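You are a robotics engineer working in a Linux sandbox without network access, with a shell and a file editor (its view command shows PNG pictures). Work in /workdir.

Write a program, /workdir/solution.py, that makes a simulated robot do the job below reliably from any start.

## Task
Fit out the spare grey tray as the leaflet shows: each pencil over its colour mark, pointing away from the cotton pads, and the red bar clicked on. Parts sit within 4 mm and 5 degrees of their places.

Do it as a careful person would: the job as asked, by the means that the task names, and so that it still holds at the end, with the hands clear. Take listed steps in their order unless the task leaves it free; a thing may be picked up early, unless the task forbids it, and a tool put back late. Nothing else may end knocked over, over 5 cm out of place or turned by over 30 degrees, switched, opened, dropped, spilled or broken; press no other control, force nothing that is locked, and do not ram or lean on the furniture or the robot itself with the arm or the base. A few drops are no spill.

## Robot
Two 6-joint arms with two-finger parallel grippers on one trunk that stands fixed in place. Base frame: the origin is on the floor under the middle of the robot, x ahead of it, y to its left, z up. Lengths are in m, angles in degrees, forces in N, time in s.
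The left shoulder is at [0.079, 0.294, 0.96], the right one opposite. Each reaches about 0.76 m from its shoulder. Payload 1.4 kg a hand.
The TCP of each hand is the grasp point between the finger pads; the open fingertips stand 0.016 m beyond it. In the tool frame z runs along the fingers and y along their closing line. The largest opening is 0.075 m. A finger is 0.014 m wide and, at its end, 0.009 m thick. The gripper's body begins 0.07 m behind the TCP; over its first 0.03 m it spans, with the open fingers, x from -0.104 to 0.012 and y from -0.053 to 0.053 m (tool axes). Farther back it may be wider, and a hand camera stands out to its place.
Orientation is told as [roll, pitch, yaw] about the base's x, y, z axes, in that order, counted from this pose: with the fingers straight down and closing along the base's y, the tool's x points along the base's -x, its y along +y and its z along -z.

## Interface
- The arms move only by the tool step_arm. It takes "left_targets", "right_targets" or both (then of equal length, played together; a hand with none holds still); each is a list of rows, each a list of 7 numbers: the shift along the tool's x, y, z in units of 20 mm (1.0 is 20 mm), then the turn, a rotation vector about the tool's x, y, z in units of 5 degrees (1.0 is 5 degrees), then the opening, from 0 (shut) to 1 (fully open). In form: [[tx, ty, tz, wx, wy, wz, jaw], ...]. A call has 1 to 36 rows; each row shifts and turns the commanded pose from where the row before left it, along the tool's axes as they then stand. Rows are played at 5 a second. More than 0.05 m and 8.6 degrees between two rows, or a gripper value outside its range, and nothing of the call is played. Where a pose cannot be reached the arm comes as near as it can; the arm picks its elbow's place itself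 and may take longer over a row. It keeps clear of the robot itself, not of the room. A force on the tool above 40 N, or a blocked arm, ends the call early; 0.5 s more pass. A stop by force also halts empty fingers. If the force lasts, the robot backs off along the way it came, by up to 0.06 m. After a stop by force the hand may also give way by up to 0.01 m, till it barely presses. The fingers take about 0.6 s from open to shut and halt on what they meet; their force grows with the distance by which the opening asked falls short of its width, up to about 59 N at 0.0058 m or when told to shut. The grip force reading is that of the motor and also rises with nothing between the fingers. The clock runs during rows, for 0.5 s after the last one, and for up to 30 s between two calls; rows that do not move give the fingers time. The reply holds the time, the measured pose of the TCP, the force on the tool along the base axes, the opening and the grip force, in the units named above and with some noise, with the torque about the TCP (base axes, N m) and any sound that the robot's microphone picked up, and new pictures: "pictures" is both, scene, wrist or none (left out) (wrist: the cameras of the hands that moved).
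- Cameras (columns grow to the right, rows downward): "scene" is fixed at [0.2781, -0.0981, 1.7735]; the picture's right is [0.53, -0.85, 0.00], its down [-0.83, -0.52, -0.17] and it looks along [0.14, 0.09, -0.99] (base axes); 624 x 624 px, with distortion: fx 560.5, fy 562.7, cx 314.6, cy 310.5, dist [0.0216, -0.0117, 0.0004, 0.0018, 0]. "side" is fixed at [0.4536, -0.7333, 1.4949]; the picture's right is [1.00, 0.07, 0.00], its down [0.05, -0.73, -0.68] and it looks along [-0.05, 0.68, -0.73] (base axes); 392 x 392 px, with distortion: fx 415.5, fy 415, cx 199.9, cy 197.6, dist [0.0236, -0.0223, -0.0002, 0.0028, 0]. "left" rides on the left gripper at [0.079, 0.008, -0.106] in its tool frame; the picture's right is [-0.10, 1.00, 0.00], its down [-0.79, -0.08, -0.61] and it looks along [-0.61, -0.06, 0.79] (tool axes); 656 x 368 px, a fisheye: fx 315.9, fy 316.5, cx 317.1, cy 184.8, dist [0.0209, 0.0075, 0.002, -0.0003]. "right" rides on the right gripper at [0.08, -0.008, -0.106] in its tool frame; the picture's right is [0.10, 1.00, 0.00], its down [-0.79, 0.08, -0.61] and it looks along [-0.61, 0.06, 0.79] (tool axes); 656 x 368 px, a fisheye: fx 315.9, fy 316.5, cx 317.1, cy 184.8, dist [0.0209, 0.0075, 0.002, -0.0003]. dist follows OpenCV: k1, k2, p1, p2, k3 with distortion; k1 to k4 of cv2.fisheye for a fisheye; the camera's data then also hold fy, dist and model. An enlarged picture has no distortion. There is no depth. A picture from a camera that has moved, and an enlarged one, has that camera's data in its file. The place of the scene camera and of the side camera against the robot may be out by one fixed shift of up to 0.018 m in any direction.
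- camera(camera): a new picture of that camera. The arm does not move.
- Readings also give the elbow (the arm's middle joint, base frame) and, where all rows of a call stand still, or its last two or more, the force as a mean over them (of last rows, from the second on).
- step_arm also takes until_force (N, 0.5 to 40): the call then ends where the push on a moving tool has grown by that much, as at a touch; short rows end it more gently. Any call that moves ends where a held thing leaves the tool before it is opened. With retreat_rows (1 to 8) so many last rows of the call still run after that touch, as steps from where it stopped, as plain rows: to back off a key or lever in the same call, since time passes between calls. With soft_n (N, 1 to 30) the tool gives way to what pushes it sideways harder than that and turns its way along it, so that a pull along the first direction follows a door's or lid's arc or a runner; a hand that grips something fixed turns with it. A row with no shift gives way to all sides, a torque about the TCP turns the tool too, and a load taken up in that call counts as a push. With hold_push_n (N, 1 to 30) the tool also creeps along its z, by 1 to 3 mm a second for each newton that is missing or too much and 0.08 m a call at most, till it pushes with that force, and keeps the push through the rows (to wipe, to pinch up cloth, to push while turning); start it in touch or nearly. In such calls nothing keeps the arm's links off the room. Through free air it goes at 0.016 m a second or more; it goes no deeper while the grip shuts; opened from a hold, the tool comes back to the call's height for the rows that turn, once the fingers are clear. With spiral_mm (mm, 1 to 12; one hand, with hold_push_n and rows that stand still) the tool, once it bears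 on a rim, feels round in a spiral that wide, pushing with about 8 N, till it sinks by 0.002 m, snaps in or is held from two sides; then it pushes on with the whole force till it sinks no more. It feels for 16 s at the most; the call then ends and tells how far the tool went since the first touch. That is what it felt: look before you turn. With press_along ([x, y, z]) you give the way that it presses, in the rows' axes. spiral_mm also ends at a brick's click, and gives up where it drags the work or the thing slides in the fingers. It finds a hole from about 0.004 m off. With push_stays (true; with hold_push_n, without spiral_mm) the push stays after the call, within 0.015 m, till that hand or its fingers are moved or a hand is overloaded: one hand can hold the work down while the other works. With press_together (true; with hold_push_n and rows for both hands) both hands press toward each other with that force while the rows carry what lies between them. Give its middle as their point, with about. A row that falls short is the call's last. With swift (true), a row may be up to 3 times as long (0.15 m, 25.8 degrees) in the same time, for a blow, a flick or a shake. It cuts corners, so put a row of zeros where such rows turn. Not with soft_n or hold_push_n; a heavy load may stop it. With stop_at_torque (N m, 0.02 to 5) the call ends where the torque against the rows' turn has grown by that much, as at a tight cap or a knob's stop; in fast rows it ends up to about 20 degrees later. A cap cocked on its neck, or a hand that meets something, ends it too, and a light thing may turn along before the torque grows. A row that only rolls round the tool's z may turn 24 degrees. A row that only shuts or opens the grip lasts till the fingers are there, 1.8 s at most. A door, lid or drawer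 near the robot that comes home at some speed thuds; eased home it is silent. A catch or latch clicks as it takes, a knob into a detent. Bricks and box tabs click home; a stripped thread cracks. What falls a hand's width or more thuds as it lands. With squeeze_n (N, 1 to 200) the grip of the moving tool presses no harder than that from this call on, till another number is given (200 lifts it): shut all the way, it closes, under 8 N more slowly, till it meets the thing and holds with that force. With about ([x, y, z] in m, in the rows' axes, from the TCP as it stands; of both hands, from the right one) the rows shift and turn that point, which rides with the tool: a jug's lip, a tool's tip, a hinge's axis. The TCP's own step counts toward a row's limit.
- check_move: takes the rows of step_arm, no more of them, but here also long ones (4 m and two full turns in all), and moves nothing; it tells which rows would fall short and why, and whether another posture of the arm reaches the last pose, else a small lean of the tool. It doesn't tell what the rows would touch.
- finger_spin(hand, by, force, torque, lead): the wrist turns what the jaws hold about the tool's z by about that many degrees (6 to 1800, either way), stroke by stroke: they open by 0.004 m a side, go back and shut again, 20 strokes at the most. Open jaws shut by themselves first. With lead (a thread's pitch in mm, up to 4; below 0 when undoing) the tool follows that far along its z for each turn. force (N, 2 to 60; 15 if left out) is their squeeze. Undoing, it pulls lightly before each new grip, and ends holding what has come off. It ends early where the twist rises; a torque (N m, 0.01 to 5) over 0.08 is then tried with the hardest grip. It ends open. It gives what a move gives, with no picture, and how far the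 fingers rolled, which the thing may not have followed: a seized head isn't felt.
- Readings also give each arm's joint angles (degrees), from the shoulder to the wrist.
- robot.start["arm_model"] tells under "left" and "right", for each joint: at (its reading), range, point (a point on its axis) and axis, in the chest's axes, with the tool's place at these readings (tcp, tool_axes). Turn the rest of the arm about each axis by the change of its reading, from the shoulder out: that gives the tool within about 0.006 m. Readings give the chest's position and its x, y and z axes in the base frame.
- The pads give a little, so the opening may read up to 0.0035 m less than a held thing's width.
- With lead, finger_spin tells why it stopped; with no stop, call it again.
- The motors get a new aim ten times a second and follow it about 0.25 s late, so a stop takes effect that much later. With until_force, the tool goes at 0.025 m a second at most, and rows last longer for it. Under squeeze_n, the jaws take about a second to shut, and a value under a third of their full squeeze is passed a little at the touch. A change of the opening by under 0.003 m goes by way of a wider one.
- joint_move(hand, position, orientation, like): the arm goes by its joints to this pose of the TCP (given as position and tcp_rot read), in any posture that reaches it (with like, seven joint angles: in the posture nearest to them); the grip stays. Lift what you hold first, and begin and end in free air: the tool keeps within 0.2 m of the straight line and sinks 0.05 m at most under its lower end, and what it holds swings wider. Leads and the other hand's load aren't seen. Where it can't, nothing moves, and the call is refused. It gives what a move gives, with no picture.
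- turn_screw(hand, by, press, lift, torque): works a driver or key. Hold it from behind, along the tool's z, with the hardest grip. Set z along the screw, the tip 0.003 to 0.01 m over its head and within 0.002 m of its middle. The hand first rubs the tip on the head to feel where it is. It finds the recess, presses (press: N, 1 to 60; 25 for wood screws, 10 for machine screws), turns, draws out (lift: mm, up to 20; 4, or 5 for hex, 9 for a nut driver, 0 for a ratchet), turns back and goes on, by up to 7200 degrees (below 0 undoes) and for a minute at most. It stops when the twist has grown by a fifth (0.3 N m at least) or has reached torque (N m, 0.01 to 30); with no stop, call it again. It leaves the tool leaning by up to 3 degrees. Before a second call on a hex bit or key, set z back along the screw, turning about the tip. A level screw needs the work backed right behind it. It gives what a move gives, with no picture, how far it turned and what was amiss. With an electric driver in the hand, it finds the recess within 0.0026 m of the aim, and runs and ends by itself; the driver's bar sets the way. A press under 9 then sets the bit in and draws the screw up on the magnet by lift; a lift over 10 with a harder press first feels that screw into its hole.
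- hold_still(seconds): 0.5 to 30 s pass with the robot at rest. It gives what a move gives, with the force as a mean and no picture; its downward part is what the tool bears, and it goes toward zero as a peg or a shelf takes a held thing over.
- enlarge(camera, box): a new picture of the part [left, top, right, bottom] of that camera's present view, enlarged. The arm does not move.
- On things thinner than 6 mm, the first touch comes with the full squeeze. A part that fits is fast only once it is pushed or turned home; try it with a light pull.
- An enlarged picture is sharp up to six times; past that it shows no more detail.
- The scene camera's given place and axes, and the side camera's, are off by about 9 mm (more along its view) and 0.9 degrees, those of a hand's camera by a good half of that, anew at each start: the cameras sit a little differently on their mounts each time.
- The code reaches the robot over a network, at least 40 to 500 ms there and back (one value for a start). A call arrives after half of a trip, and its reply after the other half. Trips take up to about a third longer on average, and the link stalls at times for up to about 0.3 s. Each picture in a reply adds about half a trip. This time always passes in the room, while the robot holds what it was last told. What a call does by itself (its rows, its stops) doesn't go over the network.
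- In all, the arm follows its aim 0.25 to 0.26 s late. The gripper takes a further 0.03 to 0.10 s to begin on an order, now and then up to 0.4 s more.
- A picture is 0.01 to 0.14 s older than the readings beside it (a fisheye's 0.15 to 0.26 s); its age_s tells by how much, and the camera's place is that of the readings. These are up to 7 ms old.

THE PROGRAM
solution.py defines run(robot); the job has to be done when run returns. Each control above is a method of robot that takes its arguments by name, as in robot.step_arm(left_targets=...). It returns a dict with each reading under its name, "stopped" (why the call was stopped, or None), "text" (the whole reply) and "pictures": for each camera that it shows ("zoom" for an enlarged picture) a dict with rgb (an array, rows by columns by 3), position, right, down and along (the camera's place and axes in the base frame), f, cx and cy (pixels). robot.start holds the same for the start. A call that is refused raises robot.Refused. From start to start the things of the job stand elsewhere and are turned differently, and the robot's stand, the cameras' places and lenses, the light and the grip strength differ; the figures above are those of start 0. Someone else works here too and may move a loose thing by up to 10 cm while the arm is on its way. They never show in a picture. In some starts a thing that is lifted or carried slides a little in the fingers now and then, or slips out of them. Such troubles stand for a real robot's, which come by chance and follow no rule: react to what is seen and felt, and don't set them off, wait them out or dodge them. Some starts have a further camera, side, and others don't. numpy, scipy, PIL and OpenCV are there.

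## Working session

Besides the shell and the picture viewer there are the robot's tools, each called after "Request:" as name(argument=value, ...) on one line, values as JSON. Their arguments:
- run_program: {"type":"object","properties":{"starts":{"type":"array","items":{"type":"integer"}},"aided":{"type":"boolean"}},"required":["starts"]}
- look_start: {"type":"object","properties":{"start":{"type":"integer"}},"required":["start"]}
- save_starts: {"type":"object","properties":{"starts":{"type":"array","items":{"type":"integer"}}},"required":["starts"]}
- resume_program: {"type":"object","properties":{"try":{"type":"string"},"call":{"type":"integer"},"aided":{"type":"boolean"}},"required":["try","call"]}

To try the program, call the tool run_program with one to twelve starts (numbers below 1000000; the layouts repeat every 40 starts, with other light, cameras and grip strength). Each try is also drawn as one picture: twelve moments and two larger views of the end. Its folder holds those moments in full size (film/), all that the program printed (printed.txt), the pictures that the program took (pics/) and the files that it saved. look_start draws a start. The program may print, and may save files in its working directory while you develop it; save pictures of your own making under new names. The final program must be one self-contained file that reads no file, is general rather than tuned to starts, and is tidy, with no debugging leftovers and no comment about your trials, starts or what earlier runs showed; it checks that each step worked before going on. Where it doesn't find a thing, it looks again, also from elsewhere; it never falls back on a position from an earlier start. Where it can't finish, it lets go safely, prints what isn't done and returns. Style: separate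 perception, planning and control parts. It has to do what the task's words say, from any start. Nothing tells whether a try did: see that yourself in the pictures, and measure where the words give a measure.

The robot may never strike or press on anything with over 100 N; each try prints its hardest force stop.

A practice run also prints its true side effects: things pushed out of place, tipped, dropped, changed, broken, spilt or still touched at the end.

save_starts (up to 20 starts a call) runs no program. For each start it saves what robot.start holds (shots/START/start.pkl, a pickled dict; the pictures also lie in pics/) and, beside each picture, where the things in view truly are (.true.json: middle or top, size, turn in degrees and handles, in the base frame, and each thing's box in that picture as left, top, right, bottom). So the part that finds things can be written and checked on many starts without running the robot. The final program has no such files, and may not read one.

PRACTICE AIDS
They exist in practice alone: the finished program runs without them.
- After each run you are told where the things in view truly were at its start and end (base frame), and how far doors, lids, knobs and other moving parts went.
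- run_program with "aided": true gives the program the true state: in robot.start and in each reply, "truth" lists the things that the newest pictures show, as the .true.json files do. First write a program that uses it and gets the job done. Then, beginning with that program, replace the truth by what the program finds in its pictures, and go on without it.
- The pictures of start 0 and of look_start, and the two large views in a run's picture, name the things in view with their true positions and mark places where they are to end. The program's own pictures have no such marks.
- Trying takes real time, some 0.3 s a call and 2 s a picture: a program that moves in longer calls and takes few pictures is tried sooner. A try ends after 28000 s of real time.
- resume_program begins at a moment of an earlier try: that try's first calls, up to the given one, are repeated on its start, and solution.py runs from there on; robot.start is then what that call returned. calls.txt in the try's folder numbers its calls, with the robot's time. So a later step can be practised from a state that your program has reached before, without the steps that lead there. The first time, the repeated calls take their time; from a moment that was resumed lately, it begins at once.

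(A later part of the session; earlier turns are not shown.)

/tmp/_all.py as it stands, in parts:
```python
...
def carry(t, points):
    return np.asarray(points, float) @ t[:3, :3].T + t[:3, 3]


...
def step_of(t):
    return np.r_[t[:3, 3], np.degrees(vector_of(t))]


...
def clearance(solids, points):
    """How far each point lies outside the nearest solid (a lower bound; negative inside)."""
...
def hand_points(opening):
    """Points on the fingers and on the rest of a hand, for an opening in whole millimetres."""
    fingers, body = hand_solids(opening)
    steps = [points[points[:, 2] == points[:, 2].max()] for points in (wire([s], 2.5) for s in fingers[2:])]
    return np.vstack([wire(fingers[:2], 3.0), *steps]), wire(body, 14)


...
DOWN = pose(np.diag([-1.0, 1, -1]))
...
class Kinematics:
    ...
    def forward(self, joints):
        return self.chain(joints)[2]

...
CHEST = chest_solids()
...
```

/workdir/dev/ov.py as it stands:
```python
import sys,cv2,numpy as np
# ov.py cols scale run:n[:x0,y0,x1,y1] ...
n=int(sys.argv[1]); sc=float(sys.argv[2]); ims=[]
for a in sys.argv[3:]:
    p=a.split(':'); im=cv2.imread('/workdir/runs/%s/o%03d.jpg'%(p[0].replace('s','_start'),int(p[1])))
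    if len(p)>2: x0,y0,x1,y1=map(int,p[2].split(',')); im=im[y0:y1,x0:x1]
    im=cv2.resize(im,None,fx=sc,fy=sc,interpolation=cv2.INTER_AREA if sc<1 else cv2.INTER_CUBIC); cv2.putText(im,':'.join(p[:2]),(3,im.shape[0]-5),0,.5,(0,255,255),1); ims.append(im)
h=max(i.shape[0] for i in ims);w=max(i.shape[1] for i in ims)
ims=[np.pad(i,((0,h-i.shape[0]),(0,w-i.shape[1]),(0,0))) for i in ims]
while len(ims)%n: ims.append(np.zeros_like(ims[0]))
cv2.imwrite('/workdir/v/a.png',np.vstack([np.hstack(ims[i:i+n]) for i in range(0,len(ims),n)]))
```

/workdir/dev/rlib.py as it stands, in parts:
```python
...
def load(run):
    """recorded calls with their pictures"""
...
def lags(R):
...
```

```bash
cd /workdir; grep -l "robot's body" runs/03[2-6]*/out.txt; grep -n -B8 -A3 "PRINT" runs/036_start7/out.txt | cut -c1-200 | head -70; cat dev/rlib.py | head -30
```

```text
runs/032_start8/out.txt
runs/036_start7/out.txt
284-[291 718]   plan 8.6 r tip(31.0 0.0 -1.8) z(0.0 0.0 -10.0) w43.2 open 66 swing (12.9 1.7 14.9)
285-[292 729]    jaw 50.0 -> 54.0 0.0 (-0.0 -0.1 0.0)
286-[294 735]    jaw 62.0 -> 61.9 0.1 (-0.9 -0.5 -0.1)
287-[295 736]  look r 0.97 67  (0.1 -0.3 0.3) open 61.9
288-[295 736]   track cotton pads sh 0.82 n 76 g 0.60 d (-0.7 0.7 -0.6 0.6 -1.2 -0.1)   TRUE-est (1.0 1.5 0.2) tilt 0 h25
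289-[295 736]   plan 8.8 r tip(31.0 0.0 -1.8) z(0.0 0.0 -10.0) w43.2 open 66 swing (12.9 1.7 14.9)
290-[296 745]    jaw 66.3 -> 65.7 0.0 (-0.4 -0.8 -0.1)
291-[297 746] EXTRA [('right hand out of reach, approached as far as the arm can', "row 2 (row 2: the arm would meet the robot's body; short by 0.01 m and 0.0 degrees)")]
292:[298 747] PRINT cotton pads: the right arm falls short
293-[298 747]   free_hands
294-[299 748]    jaw 70.7 -> 71.0 0.1 (0.0 0.0 -0.0)
295-[300 749]    creep (2.9 -2.7 -0.3 0.0 0.0 -0.0) F (0.3 0.3 -1.5)
--
324-[336 844]   track cotton pads sh 0.12 n 8 g 0.26 d (3.5 -0.7 -0.1 -0.9 -0.7 0.8) UNSURE WIDE TRUE-est (37.5 33.8 1.8) tilt 0 h25
325-[336 844]   plan 5.7 r tip(0.0 0.0 -1.5) z(0.0 0.0 -10.0) w44.0 open 62 swing (13.0 -0.0 0.0)
326-[337 853]    jaw 62.0 -> 63.5 0.1 (0.0 -0.1 0.0)
327-[339 856]  look r 0.95 90  (0.4 -0.6 0.6) open 63.2
328-[339 856]   track cotton pads sh 0.76 n 99 g 0.52 d (0.6 -0.0 -1.0 -0.3 1.5 0.1)   TRUE-est (-0.0 0.2 1.2) tilt 0 h25
329-[339 856]   plan 5.4 r tip(0.0 0.0 -1.5) z(0.0 0.0 -10.0) w44.0 open 62 swing (13.0 0.0 0.0)
330-[340 861]    jaw 61.8 -> 63.4 0.0 (0.1 -0.0 0.1)
331-[342 865] EXTRA [('right hand out of reach, approached as far as the arm can', "row 3 (row 3: the arm would meet the robot's body; short by 0.003 m and 0.0 degrees)")]
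332:[343 865] PRINT cotton pads: the right arm falls short
333-[343 865]   free_hands
334-[344 866]    jaw 67.3 -> 67.4 0.1 (-0.0 -0.0 -0.0)
335-[345 868]    creep (1.3 -0.4 -0.4 -0.2 -0.4 0.1) F (-0.9 -0.1 -0.1)
--
394-[410 1078]    jaw 0.0 -> 0.0 0.1 (-0.1 0.1 -0.8)
395-[412 1081]    creep (0.6 -0.4 3.5 -0.1 0.1 -0.2) F (1.0 0.5 7.1)
396-[413 1084]     push (234.9 -412.9 792.3) (11.0 -3.7 84.6) (0.1 -0.8 3.7)
397-[414 1085]     push (241.2 -410.2 792.4) (13.5 -3.5 84.5) (-3.1 -0.3 2.5)
398-[415 1086]     push (251.6 -411.1 792.6) (14.5 -3.6 84.4) (-2.7 -0.6 2.4)
399-[416 1087]    press 2 (14.4 1.5 0.9 0.3 3.9 0.0) None ''
400-[417 1088]    creep (0.6 -0.3 0.3 -0.1 0.0 -0.1) F (-0.6 -1.3 -0.2)
401-[419 1091]   plan 0.3 r tip(-15.5 0.0 -1.8) z(0.0 0.0 -10.0) w43.2 open 59 swing (0.0 0.0 0.0)
402:[419 1091] PRINT cotton pads: it does not keep still
403-[419 1091]   free_hands
404-[419 1091] ===== cotton pads r1560 (234.0 -145.2 752.9) (244.4 -135.5 746.5)
405-[419 1091]   plan 0.3 r tip(-15.5 0.0 -1.8) z(0.0 0.0 -10.0) w43.2 open 59 swing (0.0 0.0 0.0)
--
516-[509 1314]   in_place yellow pencil sh 1.00 n 62 g 0.77 d (2.9 -0.0 0.0 -0.0 -0.1 0.1)   TRUE-est (0.3 -0.1 0.3) tilt 23 h10
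517-[509 1314]   in_place orange pencil sh 1.00 n 49 g 0.65 d (0.7 -0.0 0.0 -0.0 -0.0 0.1)   TRUE-est (0.8 -0.3 0.3) tilt 8 h8
518-[509 1314]   in_place red pencil sh 1.00 n 35 g 0.66 d (2.2 -0.2 0.0 -0.0 -0.0 0.0)   TRUE-est (0.4 0.2 0.3) tilt 23 h10
519-[511 1320]  look r 0.78 424  (0.5 0.3 0.4) open 74.7
520-[511 1320]   in_place cotton pads sh 0.91 n 67 g 0.89 d (-1.9 2.3 0.0 0.5 1.7 -0.4)   TRUE-est (-0.2 -0.1 -0.3) tilt 0 h25
521-[511 1320]   in_place green eraser sh 1.00 n 32 g 0.60 d (0.2 -0.5 0.0 -1.0 0.4 0.1)   TRUE-est (-0.2 0.0 -0.3) tilt 0 h15
522-[511 1320]   in_place pink eraser sh 1.00 n 24 g 0.82 d (-1.7 -0.9 0.0 0.6 -0.3 -0.3)   TRUE-est (-0.3 0.4 -0.3) tilt 0 h15
523-[511 1320]   free_hands
524:[513 1332] PRINT The tray is fitted out.
525-[513 1332] END r1929
exec(open('/workdir/dev/lib.py').read())
def load(run):
    """recorded calls with their pictures"""
    d=f'/workdir/runs/{run}'; R=pickle.load(open(d+'/rec.pkl','rb'))
    files={}
    for f in sorted(glob.glob(d+'/pics/*.png')): files.setdefault(f.split('_')[-1][:-4],[]).append(f)
    for n,k,x in R:
        for c,p in x['pictures'].items():
            p['file']=files[c].pop(0) if files.get(c) else None
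    return R
def pic(p): return dict(p,rgb=np.array(Image.open(p['file']).convert('RGB')))
def lags(R):
    st=R[0][2]; K={h:Kinematics(st,h) for h in('left','right')}; cmd={h:tool_reading(st,h) for h in K}; last=dict(cmd); out=[]
    for i,(n,k,x) in enumerate(R[1:],1):
        if n=='joint_move': h=k['hand']; cmd[h]=last[h]; out.append((i,h,None,None,None))
        if n=='step_arm':
            for h in K:
                if h+'_targets' in k:
                    P=[K[h].solve(cmd[h])]
                    for r in k[h+'_targets']:
                        cmd[h]=cmd[h]@nudge(np.r_[np.array(r[:3])*20,np.array(r[3:6])*5]); P.append(K[h].solve(cmd[h]))
                    out.append((i,h,np.array(P),K[h].solve(last[h]),K[h].solve(tool_reading(x,h))))
        if 'left_position' in x: last={h:tool_reading(x,h) for h in K}
    return K,out
```

```bash
cd /workdir; sed -n 275,408p runs/036_start7/out.txt | cut -c1-150 | grep -v "creep\|jaw" ; cat > dev/c1.py <<'E'
exec(open('/workdir/dev/rlib.py').read())
for run in ('036_start7','032_start8'):
    R=load(run); K,out=lags(R)
    low=[]
    for i,h,P,a,b in out:
        if P is None: continue
        x=R[i][2]; bad=[v for k,v in x.items() if 'out of reach' in k]; op=int(R[i][1][h+'_targets'][-1][6]*75) if R[i][1][h+'_targets'] else 75
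        pts=np.vstack(hand_points(op)); rooms=[]
        for q in P:
            c=clearance(CHEST,carry(K[h].forward(q),pts)); rooms.append(c.min())
        if bad: print(run,i,bad,np.round(rooms,1),pts[c.argmin()],op,step_of(K[h].forward(P[-1])@DOWN).round(), 'read room',clearance(CHEST,carry(K[h].forward(b),pts)).min().round(1))
        elif min(rooms)<14: low.append((i,round(min(rooms),1)))
    print(low)
E
python dev/c1.py | sed 's/np.float64//g'
```

```text
[288 710]  look r 0.90 795  (-0.2 -0.2 0.2) open 30.2
[288 710]   in_place red pencil sh 0.98 n 46 g 0.63 d (2.5 0.2 0.0 0.0 0.3 -0.1)   TRUE-est (0.1 0.5 0.3) tilt 23 h10
[291 718]  look r 0.85 876  (0.2 -0.2 0.1) open 75.1
[291 718]   in_place red pencil sh 0.99 n 80 g 0.66 d (1.7 0.0 0.1 -0.1 -0.3 0.1)   TRUE-est (0.2 -0.3 0.2) tilt 23 h10
[291 718]   SEEN red pencil True (1.7 0.0 0.1 0.0 -0.3 0.1) TRUE (0.2 -2.0 0.3) tilt 23 h10
[291 718] ===== cotton pads r1024 (234.0 -145.2 752.9) (244.1 -135.6 746.7)
[291 718]   plan 8.6 r tip(31.0 0.0 -1.8) z(0.0 0.0 -10.0) w43.2 open 66 swing (12.9 1.7 14.9)
[295 736]  look r 0.97 67  (0.1 -0.3 0.3) open 61.9
[295 736]   track cotton pads sh 0.82 n 76 g 0.60 d (-0.7 0.7 -0.6 0.6 -1.2 -0.1)   TRUE-est (1.0 1.5 0.2) tilt 0 h25
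[295 736]   plan 8.8 r tip(31.0 0.0 -1.8) z(0.0 0.0 -10.0) w43.2 open 66 swing (12.9 1.7 14.9)
[297 746] EXTRA [('right hand out of reach, approached as far as the arm can', "row 2 (row 2: the arm would meet the robot's body; short by 0.01 m and
[298 747] PRINT cotton pads: the right arm falls short
[298 747]   free_hands
[301 750] ===== cotton pads r1071 (234.0 -145.2 752.9) (244.1 -135.5 746.7)
[301 750]   SEARCH cotton pads
[311 760] survey scene (260.3 -105.8 760.2 1.1 -0.2 -0.3)
[311 760]   located cotton pads (-58.5 -278.3 12.4 -0.4 -0.1 72.5) False
[314 774]  look r 0.81 128  (0.0 -0.8 -0.3) open 74.9
[316 778]  look r 0.68 495  MULTI (-0.8 0.2 -0.4) open 74.9
[316 778]   track cotton pads sh 0.49 n 39 g 0.62 d (-0.4 1.0 -0.1 0.1 0.1 0.0)   TRUE-est (1.6 0.4 -0.3) tilt 0 h25
[316 778]   STUDY cotton pads True (-58.4 -278.8 9.1 1.3 1.6 72.7) TRUE-est (0.4 0.8 2.9) tilt 0 h25
[316 778]   plan 8.0 r tip(11.5 0.0 3.2) z(-3.4 0.0 -9.4) w43.2 open 61 swing (13.0 0.0 -0.0)
[319 794]  look r 0.96 108  (0.1 0.2 0.6) open 61.6
[319 794]   track cotton pads sh 0.93 n 93 g 0.47 d (0.7 1.7 -1.0 -1.0 0.5 0.0)   TRUE-est (1.8 -0.3 3.8) tilt 0 h25
[319 794]   plan 2.8 r tip(2.2 1.3 14.1) z(4.6 2.6 -8.5) w0.0 DRAG (60.0 0.0 0.0)7 swing (-0.0 0.0 -0.0)
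[322 811]  look r 0.64 215  MULTI (-1.2 0.5 -0.5) open 74.9
[322 811]   track cotton pads sh 0.80 n 74 g 0.70 d (2.1 -1.4 0.4 -0.3 -0.3 -0.3)   TRUE-est (-0.1 -1.9 3.5) tilt 0 h25
[322 811]   plan 2.5 r tip(2.2 1.3 14.1) z(4.6 2.6 -8.5) w0.0 DRAG (60.0 0.0 0.0)7 swing (0.0 -0.0 0.0)
[326 829]     push (192.9 -428.2 793.1) (30.8 4.7 11.4) (0.8 -1.1 3.6)
[327 830]     push (204.4 -423.2 792.9) (32.0 5.6 12.2) (-1.4 0.9 1.5)
[328 832]     push (209.7 -423.4 793.3) (32.9 6.7 12.0) (-3.4 1.4 4.3)
[329 833]     push (238.2 -429.4 788.4) (32.0 5.7 11.9) (-2.5 2.0 0.5)
[330 834]     push (256.9 -427.3 782.5) (31.5 4.7 12.0) (-0.7 1.6 0.6)
[331 835]    press 2 (63.0 -0.8 -8.8 0.7 0.3 0.4) None ''
[334 839]   plan 0.1 r tip(0.0 0.0 -1.5) z(0.0 0.0 -10.0) w44.0 open 60 swing (0.0 0.0 0.0)
[336 844]  look r 0.83 85  (-0.0 -0.1 0.3) open 74.6
[336 844]   track cotton pads sh 0.12 n 8 g 0.26 d (3.5 -0.7 -0.1 -0.9 -0.7 0.8) UNSURE WIDE TRUE-est (37.5 33.8 1.8) tilt 0 h25
[336 844]   plan 5.7 r tip(0.0 0.0 -1.5) z(0.0 0.0 -10.0) w44.0 open 62 swing (13.0 -0.0 0.0)
[339 856]  look r 0.95 90  (0.4 -0.6 0.6) open 63.2
[339 856]   track cotton pads sh 0.76 n 99 g 0.52 d (0.6 -0.0 -1.0 -0.3 1.5 0.1)   TRUE-est (-0.0 0.2 1.2) tilt 0 h25
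[339 856]   plan 5.4 r tip(0.0 0.0 -1.5) z(0.0 0.0 -10.0) w44.0 open 62 swing (13.0 0.0 0.0)
[342 865] EXTRA [('right hand out of reach, approached as far as the arm can', "row 3 (row 3: the arm would meet the robot's body; short by 0.003 m an
[343 865] PRINT cotton pads: the right arm falls short
[343 865]   free_hands
[347 871] ===== cotton pads r1231 (234.0 -145.2 752.9) (244.4 -135.8 746.5)
[347 871]   SEARCH cotton pads
[357 881] survey scene (260.3 -105.8 760.2 1.1 -0.2 -0.3)
[357 881]   located cotton pads (-44.4 -275.5 12.4 -0.1 0.0 72.0) False
[360 894]  look r 0.89 164  (0.2 -0.6 0.0) open 75.0
[362 898]  look r 0.76 569  (-0.6 0.3 -0.5) open 75.0
[362 898]   track cotton pads sh 0.71 n 70 g 0.79 d (-0.5 1.0 -0.2 0.4 0.1 0.0)   TRUE-est (0.5 0.7 -0.2) tilt 0 h25
[362 898]   STUDY cotton pads True (-45.0 -275.8 8.7 0.6 1.7 71.7) TRUE-est (0.0 0.8 3.3) tilt 0 h25
[362 898]   plan 1.4 r tip(1.4 2.4 13.6) z(1.9 3.2 -9.3) w0.0 DRAG (50.0 0.0 0.0)6 swing (-0.0 -0.0 0.0)
[364 912]  look r 0.85 93  (0.6 -0.1 -0.0) open 75.0
[364 912]   track cotton pads sh 0.86 n 89 g 0.70 d (1.5 0.7 0.2 -0.4 0.3 0.7)   TRUE-est (0.2 -0.8 3.1) tilt 0 h25
[364 912]   plan 1.5 r tip(1.4 2.4 13.6) z(1.9 3.2 -9.3) w0.0 DRAG (50.0 0.0 0.0)6 swing (-0.0 0.0 0.0)
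[368 928]     push (205.9 -423.3 793.5) (22.4 5.4 41.3) (0.0 -0.9 4.6)
[369 929]     push (217.9 -420.2 793.7) (23.4 6.2 41.5) (-1.9 0.1 1.1)
[370 930]     push (221.4 -420.6 793.6) (24.6 6.9 41.4) (-3.5 2.1 2.5)
[371 932]     push (253.0 -424.3 788.8) (23.2 6.2 41.5) (-0.1 -0.6 0.7)
[372 932]    press 2 (46.0 -1.9 -3.9 0.0 1.4 0.2) None ''
[375 937]   plan 0.3 r tip(0.0 0.0 -1.5) z(0.0 0.0 -10.0) w44.0 open 60 swing (0.0 0.0 0.0)
[377 945]  look r 0.94 81  (-0.9 0.6 0.2) open 74.9
[377 945]   track cotton pads sh 0.78 n 72 g 0.70 d (4.4 -0.8 -1.3 -0.3 -1.5 -3.8)  WIDE TRUE-est (0.4 1.3 0.8) tilt 0 h25
[377 945]   plan 0.9 r tip(-1.4 2.4 13.6) z(-1.9 3.2 -9.3) w0.0 DRAG (40.0 0.0 0.0)5 swing (0.0 -0.0 0.0)
[379 960]  look r 0.96 80  (0.7 -0.2 0.6) open 74.9
[379 960]   track cotton pads sh 0.87 n 90 g 0.70 d (-0.6 -0.0 -0.9 -0.0 -0.1 0.1)   TRUE-est (0.5 1.8 1.6) tilt 0 h25
[379 960]   plan 0.9 r tip(-1.4 2.4 13.6) z(-1.9 3.2 -9.3) w0.0 DRAG (40.0 0.0 0.0)5 swing (0.0 0.0 -0.0)
[383 978]     push (218.0 -422.1 791.6) (-23.5 -1.2 -79.7) (1.3 0.8 3.5)
[384 979]     push (229.1 -420.3 791.6) (-25.1 -0.2 -79.5) (-1.9 1.2 0.8)
[385 980]     push (234.6 -420.4 792.0) (-25.9 0.3 -79.4) (-2.1 1.0 2.2)
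[386 982]     push (263.8 -424.2 789.0) (-25.2 -0.6 -79.3) (-1.3 0.0 0.4)
[387 983]    press 2 (44.7 -3.2 -1.6 0.3 1.9 0.1) None ''
[390 988]   plan 0.3 r tip(-15.5 0.0 -1.8) z(0.0 0.0 -10.0) w43.2 open 59 swing (0.0 0.0 0.0)
[392 999]  look r 0.88 82  (-0.8 0.3 -0.2) open 74.9
[392 999]   track cotton pads sh 0.77 n 87 g 0.69 d (-3.9 -0.8 -1.2 0.1 2.0 -2.9)  WIDE TRUE-est (0.1 -0.1 0.7) tilt 0 h25
[392 999]   plan 0.4 r tip(-1.5 2.5 13.1) z(-1.0 1.8 -9.8) w0.0 DRAG (30.0 0.0 0.0)4 swing (-0.0 -0.0 -0.0)
[394 1018]  look r 0.99 86  (0.4 0.1 0.2) open 74.9
[394 1018]   track cotton pads sh 0.99 n 91 g 0.75 d (-1.7 0.1 -1.3 0.1 -2.9 -0.6)   TRUE-est (0.8 1.5 1.9) tilt 0 h25
[394 1018]   plan 0.5 r tip(-1.5 2.5 13.1) z(-1.0 1.8 -9.8) w0.0 DRAG (30.0 0.0 0.0)4 swing (-0.0 -0.0 -0.0)
[398 1035]     push (227.8 -422.0 790.1) (-14.1 -1.5 -80.2) (-0.1 -0.5 3.8)
[399 1037]     push (237.9 -418.5 790.2) (-15.8 -0.5 -80.1) (-3.1 0.1 1.6)
[400 1038]     push (243.9 -419.0 790.4) (-16.7 0.3 -80.0) (-2.6 0.8 3.2)
[401 1039]     push (261.1 -422.8 789.7) (-16.2 -0.4 -79.9) (-1.4 0.3 0.4)
[402 1040]    press 2 (33.6 -2.7 0.5 0.6 2.3 0.1) None ''
[405 1044]   plan 0.3 r tip(-15.5 0.0 -1.8) z(0.0 0.0 -10.0) w43.2 open 59 swing (0.0 0.0 0.0)
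[407 1055]  look r 0.92 86  (-0.4 0.8 -0.2) open 74.6
[407 1055]   track cotton pads sh 0.82 n 74 g 0.73 d (-5.0 0.1 -1.0 0.3 2.2 -2.4)  WIDE TRUE-est (0.3 0.3 0.5) tilt 0 h25
[407 1055]   plan 0.3 r tip(5.4 4.5 13.9) z(1.0 1.8 -9.8) w0.0 DRAG (20.0 0.0 0.0)3 swing (0.0 0.0 -0.0)
[409 1066]  look r 0.89 141  (0.3 -1.0 0.5) open 74.6
[409 1066]   track cotton pads sh 0.80 n 98 g 0.65 d (0.5 0.8 -0.7 -0.5 0.2 -0.4)   TRUE-est (1.0 -0.5 1.2) tilt 0 h25
[409 1066]   plan 0.3 r tip(5.4 4.5 13.9) z(1.0 1.8 -9.8) w0.0 DRAG (20.0 0.0 0.0)3 swing (-0.0 -0.0 0.0)
[413 1084]     push (234.9 -412.9 792.3) (11.0 -3.7 84.6) (0.1 -0.8 3.7)
[414 1085]     push (241.2 -410.2 792.4) (13.5 -3.5 84.5) (-3.1 -0.3 2.5)
[415 1086]     push (251.6 -411.1 792.6) (14.5 -3.6 84.4) (-2.7 -0.6 2.4)
[416 1087]    press 2 (14.4 1.5 0.9 0.3 3.9 0.0) None ''
[419 1091]   plan 0.3 r tip(-15.5 0.0 -1.8) z(0.0 0.0 -10.0) w43.2 open 59 swing (0.0 0.0 0.0)
[419 1091] PRINT cotton pads: it does not keep still
[419 1091]   free_hands
[419 1091] ===== cotton pads r1560 (234.0 -145.2 752.9) (244.4 -135.5 746.5)
[419 1091]   plan 0.3 r tip(-15.5 0.0 -1.8) z(0.0 0.0 -10.0) w43.2 open 59 swing (0.0 0.0 0.0)
[421 1101]  look r 0.97 93  (-0.4 -0.0 0.3) open 75.0
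[421 1101]   track cotton pads sh 0.86 n 92 g 0.76 d (-2.7 11.5 -1.5 -0.3 1.8 -0.2)   TRUE-est (-0.3 -0.4 1.0) tilt 0 h25
[421 1101]   plan 0.7 r tip(-15.5 0.0 -1.8) z(0.0 0.0 -10.0) w43.2 open 59 swing (0.0 0.0 0.0)
036_start7 297 ["row 2 (row 2: the arm would meet the robot's body; short by 0.01 m and 0.0 degrees)"] [ 8.1  2.7  1.7 11. ] [-46.59 -58.   -35.  ] 66 [ 207. -399.  784.  -12.   12.  -94.] read room 5.0
036_start7 342 ["row 3 (row 3: the arm would meet the robot's body; short by 0.003 m and 0.0 degrees)"] [ 8.9  9.8 12.  12.  11.4 10.8 10.1] [ 12.  53. -70.] 61 [ 205. -423.  772.    9.   12.   70.] read room 8.1
[(293, (13.8)), (294, (8.4)), (295, (10.0)), (296, (8.1)), (299, (3.2)), (300, (4.6)), (301, (13.4)), (302, (13.4)), (338, (11.9)), (339, (11.9)), (341, (6.2)), (344, (7.4)), (345, (7.4)), (346, (10.2)), (347, (12.6)), (348, (12.6))]
032_start8 307 ["row 3 (row 3: the arm would meet the robot's body; short by 0.005 m and 0.0 degrees)"] [20.4 19.7 15.6 13.6 12.3] [-36.5  44.5 -14. ] 53 [ 198. -324.  786.   41.   10.   85.] read room 14.2
032_start8 333 ["row 4 (row 4: the arm would meet the robot's body; short by 0.008 m and 0.0 degrees)"] [22.8 17.7 15.  13.4  9.7] [  4.56  51.5  -35.  ] 53 [ 198. -332.  786.   50.   -0.   80.] read room 14.2
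032_start8 363 ["row 3 (row 3: the arm would meet the robot's body; short by 0.006 m and 0.0 degrees)"] [19.7 17.8 13.9 10.6 11.7] [  7.   51.5 -35. ] 53 [ 196. -325.  785.   32.   20.   89.] read room 14.8
032_start8 389 ["row 4 (row 4: the arm would meet the robot's body; short by 0.007 m and 2.0 degrees)"] [20.2 20.3 15.7 14.2 10.3] [  7.  52. -35.] 54 [ 199. -308.  790.   55.   -4.   77.] read room 13.6
[(268, (12.7)), (269, (12.7)), (273, (13.4)), (274, (13.4)), (275, (13.6)), (276, (13.6)), (277, (13.6)), (298, (10.8)), (299, (10.8)), (300, (11.3)), (301, (12.3)), (302, (10.7)), (303, (10.7)), (304, (11.4)), (305, (12.6)), (309, (12.3)), (310, (13.2)), (328, (11.9)), (329, (11.9)), (330, (12.2)), (331, (13.4)), (335, (12.5)), (336, (12.5)), (337, (12.3)), (354, (9.8)), (355, (9.8)), (356, (10.9)), (358, (11.6)), (359, (11.6)), (360, (10.9)), (361, (10.9)), (365, (12.7)), (366, (12.7)), (368, (12.3)), (369, (12.3)), (386, (12.3)), (387, (12.3)), (391, (11.5)), (392, (11.5)), (393, (14.0)), (410, (11.4)), (411, (11.4)), (413, (13.4)), (414, (13.4)), (415, (13.6)), (416, (10.3)), (417, (11.5)), (422, (11.3)), (423, (11.5))]
```

```bash
cd /workdir; for r in 034_start8 034_start12 034_start25 034_start26; do echo $r; grep -n -A14 "DRAG" runs/$r/out.txt | grep "DRAG\|press\|track\|push" | cut -c1-140 | head -14; done; python dev/ov.py 2 0.8 036s7:322 036s7:336 036s7:377 036s7:394
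```

```text
034_start8
255:[261 634]   plan 3.6 r tip(-0.0 5.0 16.7) z(0.0 6.4 -7.7) w0.0 DRAG (60.0 50.0 0.0)7 swing (-0.0 -0.0 -0.0)
257-[267 670]   track cotton pads sh 0.88 n 57 g 0.23 d (-1.0 0.1 -0.3 -0.1 0.6 -0.9)   TRUE-est (-0.7 0.9 0.7) tilt 8 h39
258:[267 670]   plan 4.2 r tip(-0.0 5.0 16.7) z(0.0 6.4 -7.7) w0.0 DRAG (60.0 50.0 0.0)8 swing (-0.0 0.0 0.0)
262-[272 701]    press 4 (46.9 46.8 0.4 -0.8 4.6 0.6) None ''
266-[277 713]   track cotton pads sh 0.70 n 78 g 0.63 d (-2.9 0.3 -1.0 -0.9 0.7 1.6)  WIDE TRUE-est (-0.3 0.1 0.5) tilt 0 h25
269-[279 719]   track cotton pads sh 0.87 n 98 g 0.75 d (0.6 0.2 -0.9 0.4 1.0 0.5)   TRUE-est (-0.1 -0.5 1.3) tilt 0 h25
034_start12
329:[332 780]   plan 2.5 r tip(-0.0 -2.3 9.3) z(-0.0 -6.4 -7.7) w0.0 DRAG (-140.0 -10.0 0.0)15 swing (0.0 0.0 0.0)
331-[337 804]   track pink eraser sh 0.85 n 45 g 0.91 d (0.1 -1.9 0.3 0.1 -0.6 -0.5)   TRUE-est (-2.7 -0.8 1.9) tilt 14 h25
332:[337 804]   plan 2.5 r tip(-0.0 -2.3 9.3) z(-0.0 -6.4 -7.7) w0.0 DRAG (-140.0 -20.0 0.0)15 swing (-0.0 -0.0 0.0)
336-[342 826]    press 4 (-88.8 1.5 1.6 6.2 -12.5 0.6) None ''
340-[347 839]   track pink eraser sh 1.00 n 52 g 0.94 d (-1.4 1.1 -0.5 -0.2 0.0 1.5)  WIDE TRUE-est (-0.5 -0.5 0.1) tilt 0 h15
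343-[349 844]   track pink eraser sh 1.00 n 49 g 0.95 d (-0.1 -0.0 -0.4 -0.0 -0.0 -0.2)   TRUE-est (-0.5 -0.4 0.6) tilt 0 h15
034_start25
50:[68 167]   plan 3.5 l tip(0.0 4.6 2.5) z(-0.0 -8.5 5.3) w0.0 DRAG (-170.0 200.0 0.0)36 swing (-0.0 0.0 -0.0)
52-[70 204]   track first pencil rest sh 1.00 n 63 g 0.71 d (0.2 -0.3 0.9 0.2 -0.3 -0.3)   TRUE-est (0.3 1.1 -0.1) tilt 90 h6
53:[70 204]   plan 4.0 l tip(0.0 4.6 2.5) z(-0.0 -8.5 5.3) w0.0 DRAG (-180.0 200.0 0.0)37 swing (-0.0 -0.0 -0.0)
58-[76 258]    press 4 (-111.4 203.1 -6.8 0.7 -18.0 -1.5) None ''
62-[81 282]   track first pencil rest sh 1.00 n 31 g 0.75 d (1.5 -12.1 -5.6 90.1 5.8 3.7)  WIDE TRUE-est (2.5 0.3 -0.2) tilt 90 h6
63:[81 282]   plan 5.3 l tip(-0.0 4.9 2.3) z(-0.0 -7.7 6.4) w0.0 DRAG (-210.0 60.0 0.0)25 swing (0.0 0.0 -0.0)
65-[83 315]   track first pencil rest sh 0.99 n 68 g 0.77 d (-3.3 0.7 5.1 -0.3 1.5 0.4)   TRUE-est (-1.9 4.6 -1.0) tilt 90 h6
66:[83 315]   plan 3.4 l tip(-0.0 4.9 2.3) z(-0.0 -7.7 6.4) w0.0 DRAG (-210.0 70.0 0.0)26 swing (0.0 0.0 -0.0)
97:[107 400]   plan 3.0 l tip(1.1 4.9 2.0) z(3.2 -7.7 5.6) w0.0 DRAG (-210.0 30.0 0.0)22 swing (-0.0 -0.0 0.0)
101-[109 428]   track first pencil rest sh 0.79 n 48 g 0.45 d (2.1 0.5 1.6 -0.1 -0.5 0.3)   TRUE-est (2.0 13.1 0.2) tilt 90 h6
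102:[109 428]   plan 3.1 l tip(1.1 4.9 2.0) z(3.2 -7.7 5.6) w0.0 DRAG (-220.0 30.0 0.0)23 swing (0.0 -0.0 -0.0)
034_start26
```

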